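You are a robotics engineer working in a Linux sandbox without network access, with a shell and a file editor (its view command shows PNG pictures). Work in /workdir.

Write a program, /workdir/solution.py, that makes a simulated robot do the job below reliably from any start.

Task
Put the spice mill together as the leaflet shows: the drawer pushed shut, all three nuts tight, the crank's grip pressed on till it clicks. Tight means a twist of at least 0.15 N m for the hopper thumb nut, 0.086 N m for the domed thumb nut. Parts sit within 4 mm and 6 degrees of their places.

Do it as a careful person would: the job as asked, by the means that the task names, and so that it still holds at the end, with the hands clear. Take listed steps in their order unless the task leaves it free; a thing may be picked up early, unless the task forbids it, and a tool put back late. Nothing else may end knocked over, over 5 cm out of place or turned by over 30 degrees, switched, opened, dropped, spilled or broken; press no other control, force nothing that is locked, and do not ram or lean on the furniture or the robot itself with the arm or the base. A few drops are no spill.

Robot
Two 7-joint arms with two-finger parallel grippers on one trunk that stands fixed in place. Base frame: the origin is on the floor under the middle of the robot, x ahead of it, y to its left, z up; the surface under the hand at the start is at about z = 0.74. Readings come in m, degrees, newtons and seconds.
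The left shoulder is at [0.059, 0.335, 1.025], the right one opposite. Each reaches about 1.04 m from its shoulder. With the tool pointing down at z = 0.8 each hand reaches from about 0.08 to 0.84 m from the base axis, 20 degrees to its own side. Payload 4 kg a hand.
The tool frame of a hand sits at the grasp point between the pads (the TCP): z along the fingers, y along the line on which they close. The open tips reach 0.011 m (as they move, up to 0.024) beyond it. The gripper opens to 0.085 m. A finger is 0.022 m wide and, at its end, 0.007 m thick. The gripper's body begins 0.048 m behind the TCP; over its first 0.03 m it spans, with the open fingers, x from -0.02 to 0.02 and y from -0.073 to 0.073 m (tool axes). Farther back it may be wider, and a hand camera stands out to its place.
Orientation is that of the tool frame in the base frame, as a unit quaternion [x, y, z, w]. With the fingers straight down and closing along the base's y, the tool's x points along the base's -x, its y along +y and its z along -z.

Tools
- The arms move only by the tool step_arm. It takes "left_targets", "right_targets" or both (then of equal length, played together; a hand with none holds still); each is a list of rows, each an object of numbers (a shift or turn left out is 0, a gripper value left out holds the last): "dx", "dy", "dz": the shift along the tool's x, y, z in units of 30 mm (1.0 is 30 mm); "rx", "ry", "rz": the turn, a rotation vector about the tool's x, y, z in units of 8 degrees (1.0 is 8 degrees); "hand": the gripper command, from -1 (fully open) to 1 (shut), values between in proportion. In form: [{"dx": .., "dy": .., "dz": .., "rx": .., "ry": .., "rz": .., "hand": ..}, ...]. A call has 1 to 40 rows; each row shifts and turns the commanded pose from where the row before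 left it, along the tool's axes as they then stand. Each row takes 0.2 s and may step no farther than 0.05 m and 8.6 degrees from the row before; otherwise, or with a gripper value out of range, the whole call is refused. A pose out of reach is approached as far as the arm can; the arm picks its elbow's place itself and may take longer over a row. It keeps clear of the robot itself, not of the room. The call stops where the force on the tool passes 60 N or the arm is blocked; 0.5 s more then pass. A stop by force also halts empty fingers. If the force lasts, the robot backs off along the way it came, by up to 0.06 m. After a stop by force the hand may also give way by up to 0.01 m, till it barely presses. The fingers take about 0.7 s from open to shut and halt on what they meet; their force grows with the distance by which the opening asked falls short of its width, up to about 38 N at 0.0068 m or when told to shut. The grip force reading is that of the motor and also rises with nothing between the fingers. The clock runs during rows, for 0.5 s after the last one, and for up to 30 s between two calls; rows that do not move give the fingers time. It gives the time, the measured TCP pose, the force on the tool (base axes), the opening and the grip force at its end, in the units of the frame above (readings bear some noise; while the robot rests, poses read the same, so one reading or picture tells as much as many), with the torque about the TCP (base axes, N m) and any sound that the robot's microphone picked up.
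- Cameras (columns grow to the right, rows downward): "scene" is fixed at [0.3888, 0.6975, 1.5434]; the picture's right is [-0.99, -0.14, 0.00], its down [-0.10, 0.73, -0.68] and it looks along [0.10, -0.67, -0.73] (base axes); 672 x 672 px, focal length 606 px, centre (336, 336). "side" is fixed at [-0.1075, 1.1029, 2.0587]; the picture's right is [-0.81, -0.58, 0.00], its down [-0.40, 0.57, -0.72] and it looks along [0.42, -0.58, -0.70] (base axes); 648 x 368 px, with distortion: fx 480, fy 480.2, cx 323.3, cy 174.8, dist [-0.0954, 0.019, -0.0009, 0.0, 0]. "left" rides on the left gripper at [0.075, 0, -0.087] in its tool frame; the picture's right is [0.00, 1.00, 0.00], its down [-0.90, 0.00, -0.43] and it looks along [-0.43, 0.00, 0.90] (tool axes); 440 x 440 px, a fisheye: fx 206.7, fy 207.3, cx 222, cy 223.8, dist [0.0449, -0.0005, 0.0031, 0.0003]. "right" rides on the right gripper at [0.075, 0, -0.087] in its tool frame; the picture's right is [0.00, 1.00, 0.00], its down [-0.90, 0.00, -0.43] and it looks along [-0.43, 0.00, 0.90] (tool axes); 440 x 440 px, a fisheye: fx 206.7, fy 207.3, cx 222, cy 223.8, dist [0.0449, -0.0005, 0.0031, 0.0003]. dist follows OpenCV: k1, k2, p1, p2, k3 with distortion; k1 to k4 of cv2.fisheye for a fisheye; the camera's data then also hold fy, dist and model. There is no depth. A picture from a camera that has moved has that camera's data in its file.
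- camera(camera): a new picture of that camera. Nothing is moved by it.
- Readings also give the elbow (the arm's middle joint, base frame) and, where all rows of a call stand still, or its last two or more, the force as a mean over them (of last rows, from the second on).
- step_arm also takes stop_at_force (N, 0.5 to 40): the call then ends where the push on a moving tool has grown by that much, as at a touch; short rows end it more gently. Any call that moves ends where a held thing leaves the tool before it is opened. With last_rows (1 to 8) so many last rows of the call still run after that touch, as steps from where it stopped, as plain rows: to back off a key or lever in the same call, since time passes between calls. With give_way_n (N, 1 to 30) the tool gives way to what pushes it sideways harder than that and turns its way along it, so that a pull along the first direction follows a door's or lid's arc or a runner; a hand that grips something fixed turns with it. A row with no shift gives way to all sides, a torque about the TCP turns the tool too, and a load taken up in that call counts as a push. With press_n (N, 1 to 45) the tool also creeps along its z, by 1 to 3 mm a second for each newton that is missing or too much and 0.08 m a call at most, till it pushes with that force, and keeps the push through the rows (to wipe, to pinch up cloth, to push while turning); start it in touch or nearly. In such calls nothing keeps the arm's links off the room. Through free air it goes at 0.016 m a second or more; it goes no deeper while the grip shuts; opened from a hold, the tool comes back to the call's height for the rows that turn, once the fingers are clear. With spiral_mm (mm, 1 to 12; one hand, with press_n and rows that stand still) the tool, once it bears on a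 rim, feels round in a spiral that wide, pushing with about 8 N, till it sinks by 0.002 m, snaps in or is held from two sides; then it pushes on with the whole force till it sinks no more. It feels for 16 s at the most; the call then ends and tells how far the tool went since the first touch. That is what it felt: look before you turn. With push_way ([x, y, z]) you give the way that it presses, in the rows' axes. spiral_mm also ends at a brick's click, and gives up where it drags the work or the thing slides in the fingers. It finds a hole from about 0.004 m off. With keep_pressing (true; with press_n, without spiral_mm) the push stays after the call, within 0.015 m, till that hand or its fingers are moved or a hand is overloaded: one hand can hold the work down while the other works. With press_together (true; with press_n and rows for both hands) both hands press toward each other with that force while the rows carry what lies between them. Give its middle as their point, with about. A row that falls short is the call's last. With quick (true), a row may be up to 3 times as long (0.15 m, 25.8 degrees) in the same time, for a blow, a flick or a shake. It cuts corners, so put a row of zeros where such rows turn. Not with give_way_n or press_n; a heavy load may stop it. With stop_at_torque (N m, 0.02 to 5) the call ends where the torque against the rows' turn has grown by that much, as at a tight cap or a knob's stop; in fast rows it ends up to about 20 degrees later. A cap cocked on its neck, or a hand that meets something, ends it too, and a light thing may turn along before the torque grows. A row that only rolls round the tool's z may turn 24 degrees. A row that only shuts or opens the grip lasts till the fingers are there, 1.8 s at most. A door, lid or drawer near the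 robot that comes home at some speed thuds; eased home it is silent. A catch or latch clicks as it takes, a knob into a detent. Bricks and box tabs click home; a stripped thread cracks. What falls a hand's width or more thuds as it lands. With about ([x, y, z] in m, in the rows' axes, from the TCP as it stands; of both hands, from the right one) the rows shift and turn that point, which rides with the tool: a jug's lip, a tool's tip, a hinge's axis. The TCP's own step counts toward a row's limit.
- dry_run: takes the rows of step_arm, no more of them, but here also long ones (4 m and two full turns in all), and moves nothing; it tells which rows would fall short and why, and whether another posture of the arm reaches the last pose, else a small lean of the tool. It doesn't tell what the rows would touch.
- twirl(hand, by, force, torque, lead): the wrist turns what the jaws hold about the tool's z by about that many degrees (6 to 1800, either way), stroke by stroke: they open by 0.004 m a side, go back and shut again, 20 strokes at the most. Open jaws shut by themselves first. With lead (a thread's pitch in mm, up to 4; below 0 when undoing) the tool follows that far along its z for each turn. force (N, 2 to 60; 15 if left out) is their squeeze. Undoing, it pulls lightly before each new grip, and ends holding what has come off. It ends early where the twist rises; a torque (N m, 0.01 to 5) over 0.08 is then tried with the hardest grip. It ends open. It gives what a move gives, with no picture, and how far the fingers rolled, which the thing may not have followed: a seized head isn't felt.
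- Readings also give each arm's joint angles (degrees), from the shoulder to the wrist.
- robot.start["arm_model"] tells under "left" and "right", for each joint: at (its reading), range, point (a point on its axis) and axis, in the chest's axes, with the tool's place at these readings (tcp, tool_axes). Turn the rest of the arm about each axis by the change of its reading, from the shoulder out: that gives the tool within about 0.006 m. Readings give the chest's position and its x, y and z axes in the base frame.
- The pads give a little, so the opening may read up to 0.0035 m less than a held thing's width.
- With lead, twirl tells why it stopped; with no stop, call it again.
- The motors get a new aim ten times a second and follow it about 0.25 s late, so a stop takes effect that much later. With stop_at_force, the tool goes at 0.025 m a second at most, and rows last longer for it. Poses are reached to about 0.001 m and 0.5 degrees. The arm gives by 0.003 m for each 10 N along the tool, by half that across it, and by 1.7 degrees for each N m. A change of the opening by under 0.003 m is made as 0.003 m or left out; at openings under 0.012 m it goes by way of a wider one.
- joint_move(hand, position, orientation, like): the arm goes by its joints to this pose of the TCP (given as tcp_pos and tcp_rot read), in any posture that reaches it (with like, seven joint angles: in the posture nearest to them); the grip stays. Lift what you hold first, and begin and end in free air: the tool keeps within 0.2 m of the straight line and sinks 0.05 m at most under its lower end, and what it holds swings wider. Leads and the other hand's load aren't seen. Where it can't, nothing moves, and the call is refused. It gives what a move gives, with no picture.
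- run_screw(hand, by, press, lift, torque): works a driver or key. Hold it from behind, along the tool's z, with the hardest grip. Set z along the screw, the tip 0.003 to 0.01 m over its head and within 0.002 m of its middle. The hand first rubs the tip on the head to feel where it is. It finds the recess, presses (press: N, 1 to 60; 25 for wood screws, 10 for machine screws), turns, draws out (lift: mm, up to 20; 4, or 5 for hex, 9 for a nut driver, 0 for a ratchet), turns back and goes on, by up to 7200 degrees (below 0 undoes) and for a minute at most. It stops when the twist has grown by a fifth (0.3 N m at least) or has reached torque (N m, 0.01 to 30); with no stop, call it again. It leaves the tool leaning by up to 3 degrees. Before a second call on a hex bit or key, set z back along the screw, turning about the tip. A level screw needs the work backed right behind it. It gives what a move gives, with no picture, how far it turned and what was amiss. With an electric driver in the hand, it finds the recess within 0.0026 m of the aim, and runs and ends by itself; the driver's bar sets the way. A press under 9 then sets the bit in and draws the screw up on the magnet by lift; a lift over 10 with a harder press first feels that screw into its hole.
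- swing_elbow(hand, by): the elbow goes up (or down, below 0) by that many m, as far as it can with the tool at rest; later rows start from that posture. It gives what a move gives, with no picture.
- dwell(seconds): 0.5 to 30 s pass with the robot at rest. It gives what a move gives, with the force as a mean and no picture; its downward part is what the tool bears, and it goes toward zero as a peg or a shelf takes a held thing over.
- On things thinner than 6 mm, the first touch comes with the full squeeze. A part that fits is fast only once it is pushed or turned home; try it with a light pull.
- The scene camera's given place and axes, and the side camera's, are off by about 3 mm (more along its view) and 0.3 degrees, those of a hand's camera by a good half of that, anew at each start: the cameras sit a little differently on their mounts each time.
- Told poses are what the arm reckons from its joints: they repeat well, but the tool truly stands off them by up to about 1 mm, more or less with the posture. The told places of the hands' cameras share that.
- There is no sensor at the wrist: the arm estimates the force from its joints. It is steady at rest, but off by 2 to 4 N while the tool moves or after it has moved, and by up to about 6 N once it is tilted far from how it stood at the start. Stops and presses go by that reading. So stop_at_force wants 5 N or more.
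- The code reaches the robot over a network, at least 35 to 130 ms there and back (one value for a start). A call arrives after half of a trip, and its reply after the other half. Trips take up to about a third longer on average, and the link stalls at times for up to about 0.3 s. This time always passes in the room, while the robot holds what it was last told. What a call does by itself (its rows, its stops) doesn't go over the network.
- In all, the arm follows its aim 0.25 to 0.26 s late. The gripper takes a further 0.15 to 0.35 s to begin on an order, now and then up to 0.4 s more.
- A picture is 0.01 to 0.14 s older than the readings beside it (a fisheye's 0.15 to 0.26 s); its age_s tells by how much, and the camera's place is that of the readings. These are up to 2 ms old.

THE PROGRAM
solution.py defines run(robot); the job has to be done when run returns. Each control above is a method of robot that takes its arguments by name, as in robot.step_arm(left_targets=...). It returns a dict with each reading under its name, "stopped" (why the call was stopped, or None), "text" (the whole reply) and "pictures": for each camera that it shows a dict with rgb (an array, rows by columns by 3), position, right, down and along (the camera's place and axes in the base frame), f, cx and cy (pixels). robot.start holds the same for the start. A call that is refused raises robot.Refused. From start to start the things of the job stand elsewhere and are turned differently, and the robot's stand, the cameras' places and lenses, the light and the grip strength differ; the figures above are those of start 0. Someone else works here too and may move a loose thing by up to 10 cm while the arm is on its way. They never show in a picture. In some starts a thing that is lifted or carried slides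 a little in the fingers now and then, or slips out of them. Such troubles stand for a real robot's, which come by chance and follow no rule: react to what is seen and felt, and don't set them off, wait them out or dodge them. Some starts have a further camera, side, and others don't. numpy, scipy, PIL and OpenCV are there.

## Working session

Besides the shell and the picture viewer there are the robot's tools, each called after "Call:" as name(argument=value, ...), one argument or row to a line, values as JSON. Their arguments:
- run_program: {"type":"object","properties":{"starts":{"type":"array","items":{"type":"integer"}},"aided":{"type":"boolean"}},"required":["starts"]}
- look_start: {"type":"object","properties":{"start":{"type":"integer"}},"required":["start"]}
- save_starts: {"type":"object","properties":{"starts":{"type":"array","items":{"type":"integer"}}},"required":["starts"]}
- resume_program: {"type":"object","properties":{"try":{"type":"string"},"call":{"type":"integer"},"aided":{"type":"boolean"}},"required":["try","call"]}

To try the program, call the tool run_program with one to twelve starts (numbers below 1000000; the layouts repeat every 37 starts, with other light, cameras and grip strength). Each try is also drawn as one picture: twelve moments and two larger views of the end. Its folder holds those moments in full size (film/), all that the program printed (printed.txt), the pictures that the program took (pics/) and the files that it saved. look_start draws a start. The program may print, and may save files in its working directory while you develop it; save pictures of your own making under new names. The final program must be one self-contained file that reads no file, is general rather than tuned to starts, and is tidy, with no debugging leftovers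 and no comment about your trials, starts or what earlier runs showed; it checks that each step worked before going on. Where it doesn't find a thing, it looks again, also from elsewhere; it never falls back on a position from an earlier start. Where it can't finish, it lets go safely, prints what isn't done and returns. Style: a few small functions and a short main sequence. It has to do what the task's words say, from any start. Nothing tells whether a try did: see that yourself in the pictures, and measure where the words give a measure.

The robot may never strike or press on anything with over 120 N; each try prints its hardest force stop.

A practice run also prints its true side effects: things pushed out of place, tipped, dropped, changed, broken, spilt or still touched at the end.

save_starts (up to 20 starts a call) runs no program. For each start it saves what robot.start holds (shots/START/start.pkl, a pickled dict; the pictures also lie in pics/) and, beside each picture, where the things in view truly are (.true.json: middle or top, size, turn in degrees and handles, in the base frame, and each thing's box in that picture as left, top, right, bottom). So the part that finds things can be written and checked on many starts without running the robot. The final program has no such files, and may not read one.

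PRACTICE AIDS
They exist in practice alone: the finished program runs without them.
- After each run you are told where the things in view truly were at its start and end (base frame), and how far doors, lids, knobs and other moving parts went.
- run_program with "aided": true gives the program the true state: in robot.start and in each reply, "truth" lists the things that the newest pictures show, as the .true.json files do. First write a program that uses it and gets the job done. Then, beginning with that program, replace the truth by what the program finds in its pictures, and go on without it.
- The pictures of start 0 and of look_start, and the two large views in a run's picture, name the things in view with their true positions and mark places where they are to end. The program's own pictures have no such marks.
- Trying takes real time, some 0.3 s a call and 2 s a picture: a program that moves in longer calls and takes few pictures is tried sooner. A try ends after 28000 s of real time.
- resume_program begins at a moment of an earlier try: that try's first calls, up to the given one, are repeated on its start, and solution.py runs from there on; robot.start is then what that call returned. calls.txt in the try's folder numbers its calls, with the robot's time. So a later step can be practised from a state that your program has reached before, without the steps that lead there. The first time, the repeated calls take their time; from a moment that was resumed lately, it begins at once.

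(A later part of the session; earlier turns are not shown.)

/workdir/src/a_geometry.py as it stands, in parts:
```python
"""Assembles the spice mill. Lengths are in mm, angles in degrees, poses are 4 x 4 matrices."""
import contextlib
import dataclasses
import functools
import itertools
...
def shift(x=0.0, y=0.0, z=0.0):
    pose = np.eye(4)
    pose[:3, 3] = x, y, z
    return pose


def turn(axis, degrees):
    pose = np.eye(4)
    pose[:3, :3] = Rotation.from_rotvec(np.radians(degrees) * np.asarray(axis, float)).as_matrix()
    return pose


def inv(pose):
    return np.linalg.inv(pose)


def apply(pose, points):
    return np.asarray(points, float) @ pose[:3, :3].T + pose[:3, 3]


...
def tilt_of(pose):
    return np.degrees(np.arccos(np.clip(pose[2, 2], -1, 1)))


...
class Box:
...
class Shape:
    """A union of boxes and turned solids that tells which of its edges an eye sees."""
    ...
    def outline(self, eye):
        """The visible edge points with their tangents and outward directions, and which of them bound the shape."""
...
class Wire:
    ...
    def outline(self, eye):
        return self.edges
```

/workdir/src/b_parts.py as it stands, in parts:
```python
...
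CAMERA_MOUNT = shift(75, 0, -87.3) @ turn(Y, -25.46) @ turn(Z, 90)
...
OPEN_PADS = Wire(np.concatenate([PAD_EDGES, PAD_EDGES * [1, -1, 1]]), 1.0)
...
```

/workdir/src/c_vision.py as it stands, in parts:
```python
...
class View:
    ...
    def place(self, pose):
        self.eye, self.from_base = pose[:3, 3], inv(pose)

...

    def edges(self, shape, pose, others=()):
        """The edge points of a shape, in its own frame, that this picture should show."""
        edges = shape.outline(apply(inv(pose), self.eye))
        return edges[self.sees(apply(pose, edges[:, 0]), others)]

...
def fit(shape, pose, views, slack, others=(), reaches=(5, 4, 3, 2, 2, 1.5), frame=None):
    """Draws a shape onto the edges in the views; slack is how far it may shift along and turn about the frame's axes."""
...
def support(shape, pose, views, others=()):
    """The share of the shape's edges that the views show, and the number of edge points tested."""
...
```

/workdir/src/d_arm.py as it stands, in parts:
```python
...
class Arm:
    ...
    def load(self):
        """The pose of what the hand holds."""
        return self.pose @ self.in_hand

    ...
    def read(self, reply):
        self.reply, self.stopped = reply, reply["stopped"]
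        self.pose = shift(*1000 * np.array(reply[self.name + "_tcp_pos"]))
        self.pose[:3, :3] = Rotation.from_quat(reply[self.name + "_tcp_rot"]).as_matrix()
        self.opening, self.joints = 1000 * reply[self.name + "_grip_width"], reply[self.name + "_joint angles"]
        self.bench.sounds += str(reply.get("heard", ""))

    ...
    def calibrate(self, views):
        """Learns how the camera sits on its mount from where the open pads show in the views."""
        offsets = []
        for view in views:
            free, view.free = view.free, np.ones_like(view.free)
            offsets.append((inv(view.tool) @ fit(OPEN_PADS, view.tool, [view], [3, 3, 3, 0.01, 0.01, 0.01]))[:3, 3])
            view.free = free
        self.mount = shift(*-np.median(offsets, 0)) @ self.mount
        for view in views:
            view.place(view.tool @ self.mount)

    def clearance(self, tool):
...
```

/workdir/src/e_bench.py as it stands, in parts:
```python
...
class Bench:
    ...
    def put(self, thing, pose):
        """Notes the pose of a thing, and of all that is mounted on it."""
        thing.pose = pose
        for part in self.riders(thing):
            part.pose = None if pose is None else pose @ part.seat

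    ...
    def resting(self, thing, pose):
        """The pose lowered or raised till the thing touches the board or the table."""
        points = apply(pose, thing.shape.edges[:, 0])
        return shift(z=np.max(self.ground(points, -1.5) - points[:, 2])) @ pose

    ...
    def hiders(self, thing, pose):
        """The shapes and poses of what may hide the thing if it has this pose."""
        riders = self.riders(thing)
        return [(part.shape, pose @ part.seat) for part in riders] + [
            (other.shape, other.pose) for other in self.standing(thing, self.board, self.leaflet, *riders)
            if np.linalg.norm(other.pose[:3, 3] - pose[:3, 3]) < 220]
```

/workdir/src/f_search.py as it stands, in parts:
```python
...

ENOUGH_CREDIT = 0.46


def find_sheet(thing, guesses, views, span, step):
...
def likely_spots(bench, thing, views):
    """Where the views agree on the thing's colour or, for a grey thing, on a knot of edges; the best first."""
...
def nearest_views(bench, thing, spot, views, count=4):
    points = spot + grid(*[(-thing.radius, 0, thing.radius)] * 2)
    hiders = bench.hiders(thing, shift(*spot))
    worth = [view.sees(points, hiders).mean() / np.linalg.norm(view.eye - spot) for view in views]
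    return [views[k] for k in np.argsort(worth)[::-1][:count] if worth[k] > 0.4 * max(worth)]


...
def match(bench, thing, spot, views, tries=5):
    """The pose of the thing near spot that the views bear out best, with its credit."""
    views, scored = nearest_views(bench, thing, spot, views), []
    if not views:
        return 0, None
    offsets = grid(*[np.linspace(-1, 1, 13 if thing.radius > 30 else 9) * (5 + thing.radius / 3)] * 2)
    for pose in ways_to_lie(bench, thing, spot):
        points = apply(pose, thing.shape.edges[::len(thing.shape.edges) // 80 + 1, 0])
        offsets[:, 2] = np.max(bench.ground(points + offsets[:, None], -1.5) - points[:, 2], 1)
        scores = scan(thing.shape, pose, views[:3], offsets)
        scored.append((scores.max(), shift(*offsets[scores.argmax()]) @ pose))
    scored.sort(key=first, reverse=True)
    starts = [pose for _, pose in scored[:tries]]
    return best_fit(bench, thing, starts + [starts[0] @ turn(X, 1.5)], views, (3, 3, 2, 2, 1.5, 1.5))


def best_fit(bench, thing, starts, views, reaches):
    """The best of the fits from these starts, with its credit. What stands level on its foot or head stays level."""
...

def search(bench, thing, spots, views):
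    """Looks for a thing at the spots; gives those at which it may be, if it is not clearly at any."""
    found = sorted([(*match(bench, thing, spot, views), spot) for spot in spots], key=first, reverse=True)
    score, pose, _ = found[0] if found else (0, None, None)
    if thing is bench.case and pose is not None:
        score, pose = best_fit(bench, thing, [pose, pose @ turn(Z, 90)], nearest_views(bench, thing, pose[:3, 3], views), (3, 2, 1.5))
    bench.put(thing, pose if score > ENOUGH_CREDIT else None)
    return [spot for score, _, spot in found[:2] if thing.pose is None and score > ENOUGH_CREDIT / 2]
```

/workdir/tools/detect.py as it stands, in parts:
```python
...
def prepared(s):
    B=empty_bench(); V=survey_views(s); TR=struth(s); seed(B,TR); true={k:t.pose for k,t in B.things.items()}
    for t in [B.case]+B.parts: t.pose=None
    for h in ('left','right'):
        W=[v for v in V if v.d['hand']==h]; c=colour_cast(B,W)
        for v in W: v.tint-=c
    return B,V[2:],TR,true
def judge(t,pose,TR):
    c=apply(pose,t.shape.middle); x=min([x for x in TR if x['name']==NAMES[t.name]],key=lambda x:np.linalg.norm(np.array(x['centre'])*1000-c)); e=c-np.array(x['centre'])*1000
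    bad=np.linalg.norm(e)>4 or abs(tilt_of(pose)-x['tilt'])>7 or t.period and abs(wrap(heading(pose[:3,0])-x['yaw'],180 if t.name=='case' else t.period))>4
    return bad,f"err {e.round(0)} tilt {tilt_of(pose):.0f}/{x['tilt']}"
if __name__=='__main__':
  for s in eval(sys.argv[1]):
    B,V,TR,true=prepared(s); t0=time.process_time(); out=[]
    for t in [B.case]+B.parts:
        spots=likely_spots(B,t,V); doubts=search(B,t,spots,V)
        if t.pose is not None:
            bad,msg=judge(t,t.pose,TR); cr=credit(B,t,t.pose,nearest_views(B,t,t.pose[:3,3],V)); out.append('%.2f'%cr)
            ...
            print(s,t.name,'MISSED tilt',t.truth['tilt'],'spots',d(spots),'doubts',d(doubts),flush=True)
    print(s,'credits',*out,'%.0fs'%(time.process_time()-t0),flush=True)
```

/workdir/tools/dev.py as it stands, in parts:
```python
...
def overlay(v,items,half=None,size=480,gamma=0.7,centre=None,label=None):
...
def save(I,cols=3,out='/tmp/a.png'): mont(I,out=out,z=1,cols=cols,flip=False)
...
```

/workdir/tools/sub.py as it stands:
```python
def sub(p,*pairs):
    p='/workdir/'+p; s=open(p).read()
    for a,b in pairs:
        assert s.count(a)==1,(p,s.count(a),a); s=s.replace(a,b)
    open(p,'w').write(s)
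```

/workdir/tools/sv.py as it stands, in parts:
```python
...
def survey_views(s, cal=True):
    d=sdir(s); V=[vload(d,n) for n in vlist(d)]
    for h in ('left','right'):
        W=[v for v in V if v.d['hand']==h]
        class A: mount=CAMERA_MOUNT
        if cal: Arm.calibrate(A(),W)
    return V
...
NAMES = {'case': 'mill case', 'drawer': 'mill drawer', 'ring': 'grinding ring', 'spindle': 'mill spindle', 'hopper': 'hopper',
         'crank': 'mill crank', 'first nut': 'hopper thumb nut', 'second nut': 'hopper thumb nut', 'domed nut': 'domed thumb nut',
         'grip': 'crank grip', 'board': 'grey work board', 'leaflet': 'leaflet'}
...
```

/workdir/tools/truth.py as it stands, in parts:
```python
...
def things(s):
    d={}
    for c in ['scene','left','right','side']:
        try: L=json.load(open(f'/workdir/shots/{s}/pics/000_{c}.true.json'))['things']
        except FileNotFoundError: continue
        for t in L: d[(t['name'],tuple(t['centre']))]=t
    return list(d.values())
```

View /tmp/a.png

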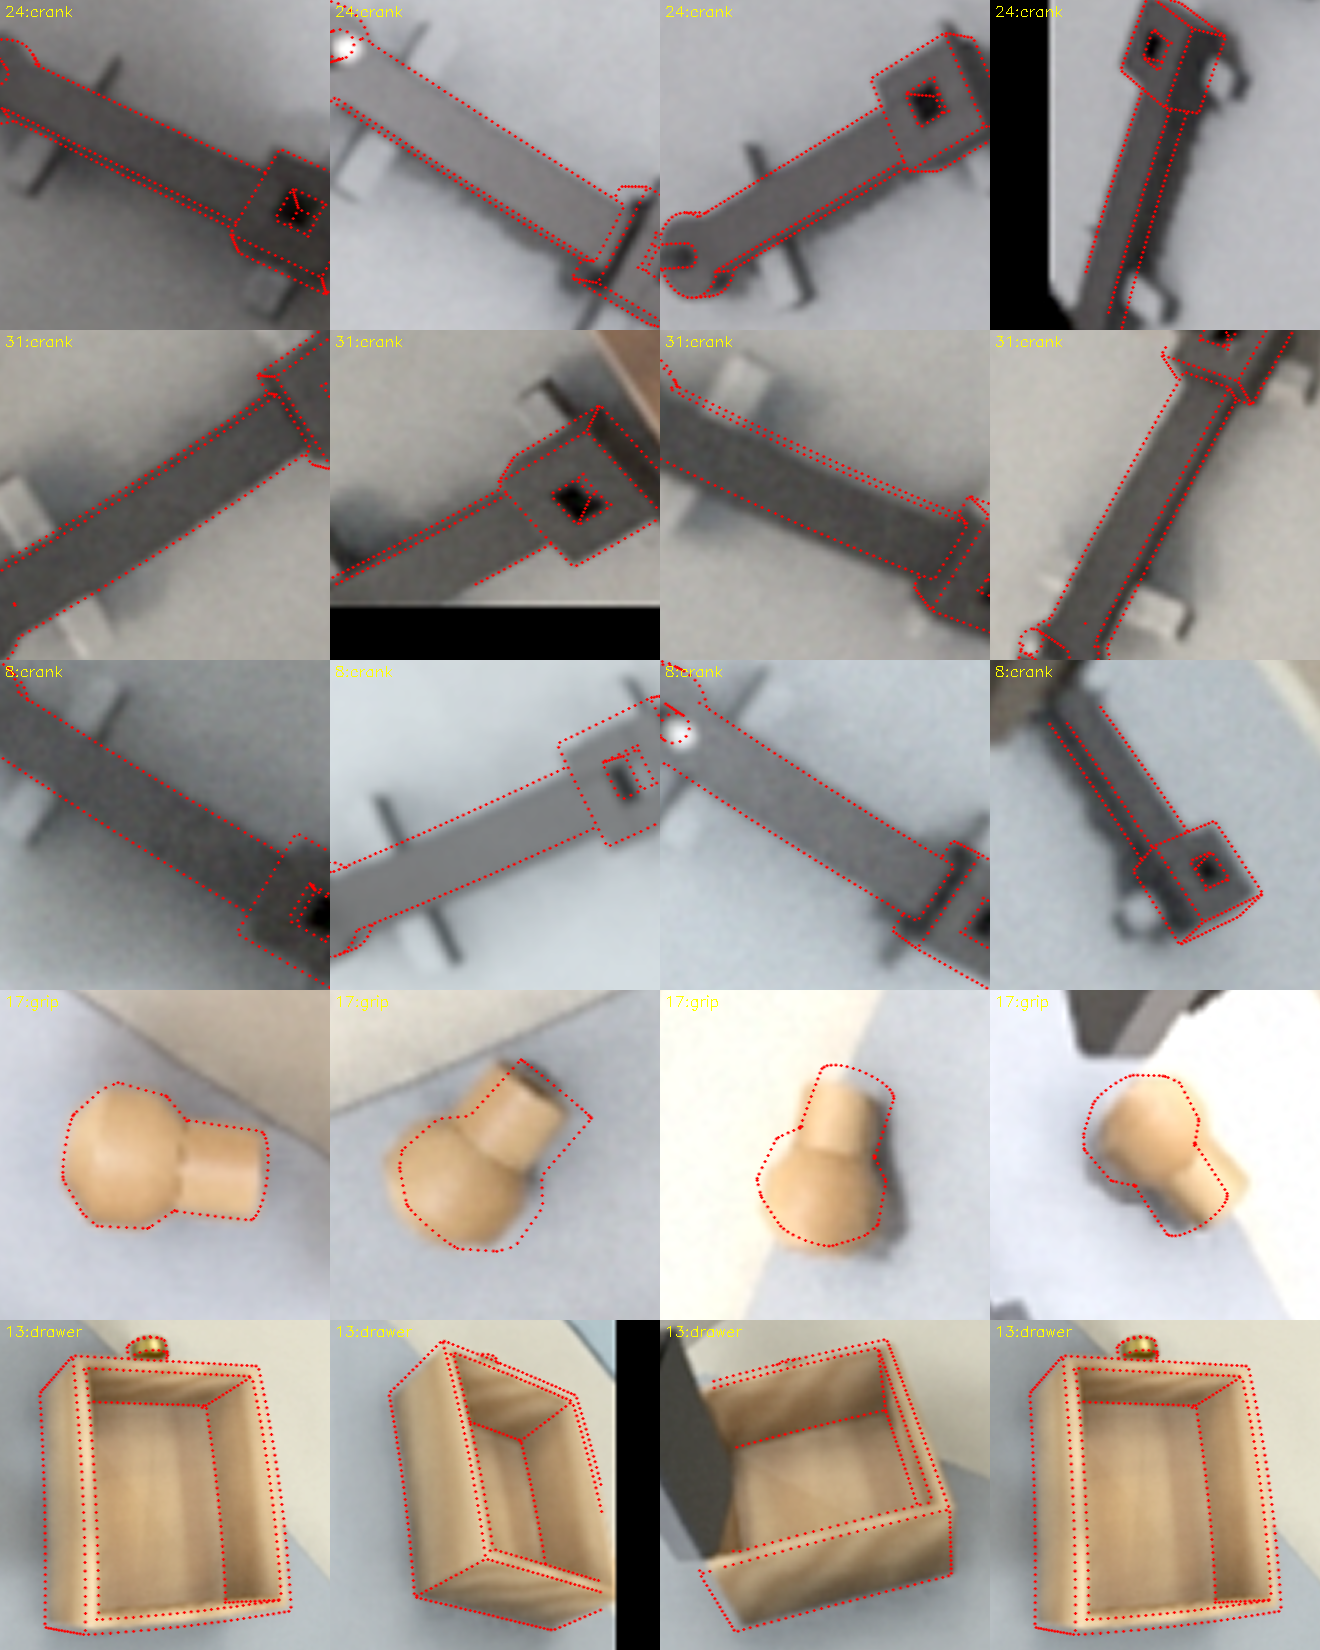

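```bash
cd /workdir && PYTHONPATH=tools python3 - <<'E'
from sub import sub
sub('src/d_arm.py',
("""        offsets = []
        for view in views:
            free, view.free = view.free, np.ones_like(view.free)
            offsets.append((inv(view.tool) @ fit(OPEN_PADS, view.tool, [view], [3, 3, 3, 0.01, 0.01, 0.01]))[:3, 3])
            view.free = free
        self.mount = shift(*-np.median(offsets, 0)) @ self.mount
        for view in views:
            view.place(view.tool @ self.mount)
""","""        unmasked = [copy.copy(view) for view in views]
        for view in unmasked:
            view.place(self.mount)
            view.free = np.ones_like(view.free)
        pads = [fit(OPEN_PADS, shift(*start), unmasked, [5, 5, 5, 0.01, 0.01, 0.01])
                for start in itertools.product((-3, 0, 3), (-2, 0, 2), (-4, 0, 4))]
        self.mount = inv(max(pads, key=lambda pose: support(OPEN_PADS, pose, unmasked)[0])) @ self.mount
        for view in views:
            view.place(view.tool @ self.mount)
"""))
sub('src/a_geometry.py',("import contextlib\n","import contextlib\nimport copy\n"))
E
cat > /tmp/w.py <<'E'
import sys; sys.path.insert(0,'/workdir/tools')
from detect import *
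for s in eval(sys.argv[1]):
    V=survey_views(s,cal=False); out=[]
    for h in ('left','right'):
        W=[v for v in V if v.d['hand']==h]
        class A: mount=CAMERA_MOUNT
        a=A(); t0=time.process_time(); Arm.calibrate(a,W)
        for v in W: v.free=np.ones_like(v.free)
        out.append('%s %.2f'%((a.mount-CAMERA_MOUNT)[:3,3].round(1),min(support(OPEN_PADS,v.tool,[v])[0] for v in W)))
    print(s,*out,'%.1fs'%(time.process_time()-t0),flush=True)
E
export OMP_NUM_THREADS=1; (python3 /tmp/w.py "[s for s in range(0,49,2)]" > /tmp/w1 &); python3 /tmp/w.py "[s for s in range(1,49,2) if s!=27]" > /tmp/w2; sleep 8; paste /tmp/w1 /tmp/w2
```

```text
0 [-2.2 -1.5  1.9] 0.91 [ 2.5 -2.4 -2.2] 0.88 1.9s	1 [-2.5 -0.4  1.9] 0.89 [-0.4 -0.1 -2.6] 0.92 1.9s
2 [ 1.6  1.4 -2.7] 0.93 [-0.2 -0.1  1.6] 0.88 2.0s	3 [-2.7  0.6  1.2] 0.91 [-0.3  0.2 -1.7] 0.92 1.9s
4 [-0.5  1.6  0.1] 0.91 [ 2.9  0.1 -3. ] 0.90 1.8s	5 [ 1.2 -1.3 -2.1] 0.92 [-1.4 -0.7  0. ] 0.90 2.2s
6 [ 1.6 -2.  -2.1] 0.92 [ 0.7 -1.  -1.1] 0.87 1.8s	7 [0.2 1.  1.9] 0.90 [-0.5  1.2  0.5] 0.87 1.8s
8 [ 1.1  0.8 -4.7] 0.90 [ 2.4  2.1 -3.1] 0.80 1.8s	9 [ 2.5 -0.8 -2.6] 0.92 [-0.4 -0.7 -0.2] 0.89 1.8s
10 [-0.8  2.3 -0.8] 0.92 [ 1.8  0.3 -1.7] 0.88 1.9s	11 [ 0.2  1.1 -0.8] 0.92 [-1.4  2.9 -0.6] 0.91 1.9s
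12 [-1.6  0.5  1.1] 0.92 [ 1.7  0.7 -2.3] 0.92 2.7s	13 [ 1.3 -2.  -0. ] 0.92 [-1.6 -1.6  2.4] 0.86 1.9s
14 [-1.5  0.2 -1.8] 0.92 [ 0.3  1.4 -0.7] 0.87 2.0s	15 [ 0.4  0.8 -1.1] 0.91 [ 0.9 -2.1  2.8] 0.87 1.8s
16 [ 0.3 -1.  -2.3] 0.90 [0.9 1.5 0.8] 0.90 1.8s	17 [ 1.   0.9 -2.3] 0.91 [-2.8  3.3  1.7] 0.87 1.9s
18 [-0.5 -0.9  0.3] 0.85 [ 0.6 -1.2  1.7] 0.83 1.8s	19 [-1.1  0.7  1.1] 0.93 [ 0.1  0.2 -2.7] 0.90 1.8s
20 [-2.1  1.1  2.7] 0.93 [-0.8  1.8 -2.1] 0.87 1.9s	21 [-0.4 -0.1 -2.2] 0.88 [ 0.3 -0.8 -0.7] 0.92 1.9s
22 [-0.2  1.  -2.6] 0.82 [-1.5  0.3 -2.6] 0.90 2.2s	23 [ 0.   0.  -1.3] 0.92 [ 1.  -1.  -3.9] 0.88 2.2s
24 [ 0.5 -0.9 -1. ] 0.86 [-0.4  0.3 -1.7] 0.87 2.0s	25 [-0.3  1.2 -0.8] 0.92 [ 1.6  0.  -2.9] 0.89 2.4s
26 [-0.6  0.7 -0.8] 0.89 [ 1.1  0.2 -0.8] 0.85 1.9s	29 [ 1.6 -0.5 -4.2] 0.92 [-1.8  0.9  4.3] 0.90 2.1s
28 [-1.3  0.6  3.6] 0.91 [ 0.7  1.3 -0.9] 0.84 2.1s	31 [ 1.8  1.5 -2. ] 0.89 [ 0.   0.6 -3.1] 0.85 2.0s
30 [-2.7 -0.8  1. ] 0.90 [ 1.5  1.1 -0.6] 0.88 2.0s	33 [ 0.5 -0.2 -1.1] 0.89 [0.1 1.7 0.6] 0.88 2.0s
32 [ 0.3  0.3 -1.6] 0.88 [ 2.1  1.3 -3.5] 0.86 2.2s	35 [ 2.1  0.2 -1.9] 0.90 [ 0.5 -0.  -3.9] 0.85 1.9s
34 [-1.  -0.6  0.1] 0.86 [ 2.4  0.1 -2.7] 0.92 1.8s	37 [ 0.8  2.2 -1.5] 0.91 [ 0.6 -0.1 -1. ] 0.92 3.1s
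36 [ 0.6 -0.2 -0.6] 0.93 [ 1.   1.2 -2.2] 0.93 2.4s	39 [-1.6 -0.   3. ] 0.92 [-0.6  1.1  0.8] 0.91 2.6s
38 [ 1.9  1.6 -4.4] 0.93 [ 1.5  0.6 -4.6] 0.87 2.3s	41 [-2.3 -0.1  2.5] 0.95 [ 0.9  0.4 -4.4] 0.92 2.1s
40 [-0.1  1.6  0.8] 0.91 [-1.3 -1.6 -1.8] 0.91 2.6s	43 [ 1.4 -0.5 -0.1] 0.94 [ 1.7 -0.4 -0.3] 0.94 2.1s
42 [-1.6  0.4 -0.2] 0.92 [ 1.4  0.5 -1.7] 0.86 2.2s	45 [ 0.5  0.7 -1.2] 0.92 [-0.1  0.  -1.5] 0.86 2.1s
44 [-0.  -0.9 -3.6] 0.88 [-0.7  1.1 -3.7] 0.90 2.1s	47 [-0.5  0.1 -3. ] 0.92 [ 1.1  0.5 -0.3] 0.93 3.1s
46 [-0.3  1.4 -2. ] 0.91 [-0.1  1.3  0.9] 0.91 2.1s	
```

```bash
cd /workdir && PYTHONPATH=tools python3 - <<'E'
from sub import sub
sub('src/f_search.py',
("""    starts = [pose for _, pose in scored[:tries]]
    return best_fit(bench, thing, starts + [starts[0] @ turn(X, 1.5)], views, (3, 3, 2, 2, 1.5, 1.5))
""","""    starts = [bench.resting(thing, pose) for _, pose in scored[:tries]]
    score, pose = best_fit(bench, thing, starts + [starts[0] @ turn(X, 1.5)], views, (3, 3, 2, 2, 1.5, 1.5))
    in_sight = max(len(view.edges(thing.shape, pose, bench.hiders(thing, pose))) / (len(view.outline(thing.shape, pose)) + 1) for view in views)
    return score * min(1, in_sight / 0.75), pose
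"""),
("""def search(bench, thing, spots, views):""","""def knob_sign(bench, drawer, pose, views):
    \"\"\"How much brass the views show where the drawer's knob would be.\"\"\"
    points = apply(pose, list(itertools.product((-4, 0, 4), (-63, -66, -69), (27, 30))))
    tints = np.concatenate([view.tints(points, [(drawer.shape.solids[2], pose), *bench.hiders(drawer, pose)]) for view in views])
    return (np.sum(tints[:, 1] > 0.55) + 3) / (len(tints) + 10)


def search(bench, thing, spots, views):"""),
("""    bench.put(thing, pose if score > ENOUGH_CREDIT else None)
""","""    if thing.name == "drawer" and pose is not None:
        pose = max(pose, pose @ turn(Z, 180), key=lambda pose: knob_sign(bench, thing, pose, views))
    bench.put(thing, pose if score > ENOUGH_CREDIT else None)
"""))
sub('src/f_search.py',("[(drawer.shape.solids[2], pose), *bench.hiders(drawer, pose)]","[(DRAWER_BODY, pose), *bench.hiders(drawer, pose)]"),
("ENOUGH_CREDIT = 0.46\n","ENOUGH_CREDIT = 0.46\nDRAWER_BODY = Shape(Box((-46, 46), (-52, 52), (0, 43)), spacing=10, cell=2)\n"))
sub('src/c_vision.py',
("""    def edges(self, shape, pose, others=()):""","""    def outline(self, shape, pose):
        return shape.outline(apply(inv(pose), self.eye))

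    def edges(self, shape, pose, others=()):"""),
("        edges = shape.outline(apply(inv(pose), self.eye))\n        return edges[","        edges = self.outline(shape, pose)\n        return edges["))
s=open('tools/detect.py').read()
s=s.replace("""        spots=likely_spots(B,t,V); doubts=search(B,t,spots,V)
""","""        spots=likely_spots(B,t,V); M.clear(); doubts=search(B,t,spots,V)
        rec.append((t.name,{k:x.pose for k,x in B.things.items()},[(sc,p,judge(t,p,TR),sp) for sc,p,sp in M if p is not None]))
        if t.name=='drawer' and t.pose is not None: out.append('(%.2f %.2f)'%(knob_sign(B,t,t.pose,V),knob_sign(B,t,t.pose@turn(Z,180),V)))
""").replace("t0=time.process_time(); out=[]","t0=time.process_time(); out=[]; rec=[]").replace("    print(s,'credits'","    pickle.dump(rec,open(f'/tmp/rec{s}.pkl','wb'))\n    print(s,'credits'")
s=s.replace("if __name__=='__main__':\n","""import dev
M=[]; _m=dev.match
def _match(B,t,spot,V): r=_m(B,t,spot,V); M.append((*r,spot)); return r
dev.match=_match
if __name__=='__main__':
""")
open('tools/detect.py','w').write(s)
E
export OMP_NUM_THREADS=1; nohup python3 tools/detect.py "range(0,49,2)" > /tmp/d1 2>&1 &
cd /workdir; export OMP_NUM_THREADS=1; python3 tools/detect.py "[s for s in range(1,49,2) if s!=27]" > /tmp/d2 2>&1; sleep 60; echo done
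```

```text
Still running in the background as job /tmp/bash_jobs.1000/96ee48053a67 (pid 8379).
```

```bash
cat /tmp/d1 /tmp/d2 | sort -n -s
```

```text
0 credits 0.73 (0.75 0.19) 0.67 0.75 0.80 0.81 0.75 0.79 0.77 0.77 0.62 58s
1 credits 0.70 (0.72 0.07) 0.63 0.71 0.76 0.70 0.66 0.76 0.63 0.65 0.61 50s
2 credits 0.70 (0.74 0.10) 0.72 0.72 0.83 0.70 0.73 0.71 0.71 0.74 0.65 68s
3 grip WRONG err [-0.  2. -0.] tilt 79/90 0.67
3 spindle MISSED tilt 0 spots [338, 22, 277, 284, 129, 316, 307] doubts [277, 307]
3 credits 0.60 (0.67 0.03) 0.65 0.64 0.67 0.67 0.67 0.75 ---- 0.76 0.65 73s
4 credits 0.62 (0.85 0.06) 0.71 0.72 0.72 0.67 0.65 0.43 0.71 0.77 0.56 67s
5 credits 0.70 (0.86 0.03) 0.67 0.72 0.63 0.77 0.71 0.75 0.69 0.75 0.65 74s
6 credits 0.68 (0.57 0.07) 0.73 0.69 0.79 0.69 0.64 0.86 0.70 0.68 0.66 65s
7 credits 0.57 (0.83 0.05) 0.56 0.66 0.87 0.65 0.70 0.69 0.50 0.80 0.54 62s
8 credits 0.64 (0.59 0.06) 0.66 0.62 0.75 0.72 0.66 0.73 0.54 0.65 0.54 72s
9 grip WRONG err [ 1. -0.  0.] tilt 78/90 0.62
9 second nut WRONG err [2. 3. 2.] tilt 15/0 0.55
9 credits 0.65 (0.75 0.03) 0.67 0.59 0.62 0.74 0.65 0.77 0.76 0.65 0.55 65s
10 credits 0.71 (0.58 0.03) 0.70 0.73 0.81 0.75 0.78 0.71 0.72 0.69 0.69 54s
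11 credits 0.71 (0.61 0.03) 0.57 0.70 0.79 0.68 0.65 0.75 0.59 0.75 0.63 58s
12 credits 0.69 (0.42 0.07) 0.74 0.79 0.83 0.70 0.76 0.77 0.72 0.75 0.72 59s
13 grip WRONG err [ 0. -0.  0.] tilt 78/90 0.64
13 credits 0.60 (0.55 0.05) 0.74 0.78 0.64 0.68 0.70 0.60 0.65 0.64 0.56 60s
14 credits 0.71 (0.45 0.05) 0.76 0.67 0.74 0.67 0.71 0.78 0.70 0.70 0.73 57s
15 grip WRONG err [ 0. -1. -0.] tilt 76/90 0.72
15 credits 0.65 (0.23 0.09) 0.58 0.75 0.72 0.61 0.66 0.68 0.66 0.69 0.68 68s
16 credits 0.64 (0.68 0.05) 0.52 0.81 0.76 0.61 0.62 0.60 0.61 0.57 0.61 66s
17 credits 0.70 (0.30 0.05) 0.68 0.75 0.80 0.71 0.66 0.88 0.65 0.73 0.62 65s
18 first nut WRONG err [-1. -4.  0.] tilt 90/90 0.59
18 credits 0.67 (0.81 0.05) 0.69 0.69 0.80 0.75 0.71 0.78 0.55 0.59 0.62 66s
19 credits 0.69 (0.80 0.06) 0.69 0.65 0.68 0.76 0.69 0.80 0.80 0.76 0.70 75s
20 credits 0.67 (0.59 0.05) 0.63 0.63 0.72 0.75 0.70 0.72 0.89 0.68 0.57 68s
21 second nut MISSED tilt 0 spots [4, 140, 550, 543, 560, 23, 165] doubts [4, 140]
21 credits 0.68 (0.63 0.05) 0.59 0.80 0.80 0.76 0.65 0.74 0.69 0.64 ---- 79s
22 credits 0.69 (0.64 0.03) 0.63 0.70 0.81 0.77 0.69 0.64 0.58 0.64 0.62 81s
23 credits 0.82 (0.67 0.11) 0.74 0.56 0.74 0.70 0.71 0.78 0.77 0.72 0.65 77s
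24 spindle MISSED tilt 70 spots [401, 276, 39, 314, 284, 597, 263] doubts [39, 597]
24 credits 0.64 (0.72 0.06) 0.61 0.63 0.75 0.74 0.51 0.65 ---- 0.67 0.43 86s
25 credits 0.70 (0.33 0.03) 0.76 0.78 0.86 0.78 0.78 0.85 0.64 0.76 0.75 78s
26 second nut WRONG err [-6.  5. 13.] tilt 0/0 0.54
26 credits 0.65 (0.23 0.07) 0.66 0.76 0.69 0.75 0.70 0.67 0.62 0.67 0.54 84s
28 credits 0.67 (0.79 0.05) 0.75 0.67 0.71 0.73 0.74 0.76 0.54 0.66 0.59 95s
29 credits 0.78 (0.64 0.04) 0.72 0.72 0.83 0.83 0.72 0.72 0.78 0.79 0.77 78s
30 credits 0.68 (0.49 0.04) 0.64 0.78 0.79 0.69 0.68 0.68 0.60 0.86 0.70 79s
31 credits 0.69 (0.72 0.11) 0.63 0.65 0.60 0.58 0.62 0.78 0.62 0.66 0.54 103s
32 credits 0.70 (0.69 0.04) 0.56 0.74 0.74 0.63 0.68 0.79 0.64 0.60 0.60 62s
33 second nut MISSED tilt 90 spots [6, 148, 179, 272, 284, 331, 307] doubts [6, 284]
33 credits 0.58 (0.78 0.23) 0.67 0.73 0.66 0.65 0.62 0.71 0.71 0.55 ---- 87s
34 credits 0.60 (0.53 0.05) 0.62 0.72 0.71 0.66 0.64 0.58 0.57 0.52 0.52 67s
35 credits 0.70 (0.79 0.09) 0.70 0.73 0.82 0.75 0.78 0.69 0.67 0.81 0.63 80s
36 grip WRONG err [-1. -0.  0.] tilt 80/90 0.74
36 credits 0.71 (0.69 0.03) 0.63 0.77 0.74 0.70 0.74 0.81 0.61 0.75 0.69 64s
37 credits 0.67 (0.83 0.04) 0.67 0.78 0.82 0.71 0.68 0.74 0.65 0.66 0.50 86s
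38 credits 0.71 (0.86 0.04) 0.69 0.61 0.72 0.69 0.70 0.75 0.61 0.65 0.62 70s
39 credits 0.69 (0.61 0.03) 0.64 0.68 0.72 0.59 0.69 0.73 0.71 0.76 0.65 72s
40 grip WRONG err [ 0.  1. -2.] tilt 82/90 0.77
40 credits 0.57 (0.73 0.03) 0.74 0.70 0.77 0.68 0.70 0.69 0.52 0.64 0.63 101s
41 credits 0.71 (0.71 0.05) 0.71 0.72 0.80 0.79 0.73 0.76 0.73 0.77 0.74 87s
42 credits 0.64 (0.78 0.03) 0.59 0.57 0.78 0.76 0.63 0.82 0.73 0.64 0.57 120s
43 credits 0.66 (0.67 0.04) 0.74 0.74 0.80 0.82 0.75 0.84 0.68 0.72 0.67 115s
```

```bash
cd /workdir && cat > /tmp/r.py <<'E'
import sys; sys.path.insert(0,'/workdir/tools')
from detect import *
F=[]
for f in glob.glob('/tmp/rec*.pkl'):
    s=int(f[8:-4])
    for name,poses,c in pickle.load(open(f,'rb')):
        for sc,p,(bad,msg),sp in c:
            if bad and sc>0.36 and np.abs(np.array(re.findall(r'-?\d+\.',msg)[:3],float)).max()>8: F.append((round(sc,2),s,name,p[:3,3].round(),msg))
for x in sorted(F,key=first,reverse=True)[:28]: print(*x)
I=[]
for s,name in ((26,'second nut'),(9,'second nut'),(18,'first nut'),(21,'second nut'),(33,'second nut'),(24,'spindle')):
    B,V,TR,true=prepared(s); t=B.things[name]
    n,poses,c=[r for r in pickle.load(open(f'/tmp/rec{s}.pkl','rb')) if r[0]==name][0]
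    for k,p in poses.items(): B.things[k].pose=p
    cs=[np.array(x['centre'])*1000 for x in TR if x['name']==NAMES[name]]
    sc,p,_,sp=max([x for x in c if min(np.linalg.norm(x[3]-q) for q in cs)<50],key=first)
    I+=[overlay(v,[(t.shape,p)],size=270,label=f'{s} {sc:.2f} {tilt_of(p):.0f}',half=28 if 'nut' in name else 45) for v in (nearest_views(B,t,sp,V)*4)[:4]]
save(I,cols=4)
E
OMP_NUM_THREADS=1 python3 /tmp/r.py
```

```text
0.74 0 drawer [687. 339. 752.] err [ 2. 18.  0.] tilt 0/0
0.68 33 drawer [607. 448. 752.] err [-6. 14.  0.] tilt 0/0
0.58 26 first nut [752. -76. 752.] err [-6.  5. 13.] tilt 0/0
0.58 26 second nut [752. -76. 752.] err [-6.  5. 13.] tilt 0/0
0.54 19 ring [769. 378. 773.] err [ 92. 175.  13.] tilt 90/0
0.54 24 ring [335. 492. 761.] err [-297.  297.    7.] tilt 90/18
0.54 10 grip [749. 340. 779.] err [248. 651.  17.] tilt 122/78
0.52 31 ring [703. 297. 773.] err [  95. -128.   13.] tilt 90/0
0.51 33 ring [ 321. -343.  761.] err [-297. -663.    1.] tilt 90/0
0.51 23 spindle [928. 203. 753.] err [ 64.   5. -15.] tilt 69/0
0.49 14 first nut [ 333. -324.  751.] err [-264. -266.   -9.] tilt 90/0
0.49 14 second nut [ 333. -324.  751.] err [-264. -266.   -9.] tilt 90/0
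0.48 9 ring [ 282. -475.  761.] err [-384. -482.    1.] tilt 90/0
0.48 9 spindle [ 364. -336.  758.] err [-375. -534.   46.] tilt 30/98
0.48 39 grip [507. 202. 761.] err [-35. 459.  11.] tilt 79/78
0.47 20 ring [635. 395. 773.] err [-95. 114.  18.] tilt 88/20
0.47 19 crank [766. 378. 752.] err [197. 495.  -8.] tilt 0/0
0.47 30 ring [624. 114. 760.] err [  92. -134.    2.] tilt 77/0
0.46 24 first nut [333. 502. 751.] err [ 37. 391.  -9.] tilt 90/0
0.46 24 second nut [333. 502. 751.] err [ 37. 391.  -9.] tilt 90/0
0.45 14 ring [ 332. -323.  761.] err [-397. -457.    1.] tilt 89/0
0.45 23 crank [538. -74. 760.] err [ 0. 14. -0.] tilt 0/0
0.45 35 crank [ 370. -211.  760.] err [-1. 12. -0.] tilt 0/0
0.44 4 ring [ 341. -437.  761.] err [-180. -326.    1.] tilt 89/0
0.44 23 crank [538. -74. 760.] err [ 0. 14. -0.] tilt 0/0
0.44 11 ring [ 363. -412.  761.] err [-405. -422.    1.] tilt 90/0
0.44 22 spindle [740. -59. 755.] err [ 22.  35. -19.] tilt 98/69
0.44 37 grip [587.  71. 761.] err [ 63. 212.  -1.] tilt 80/78
```

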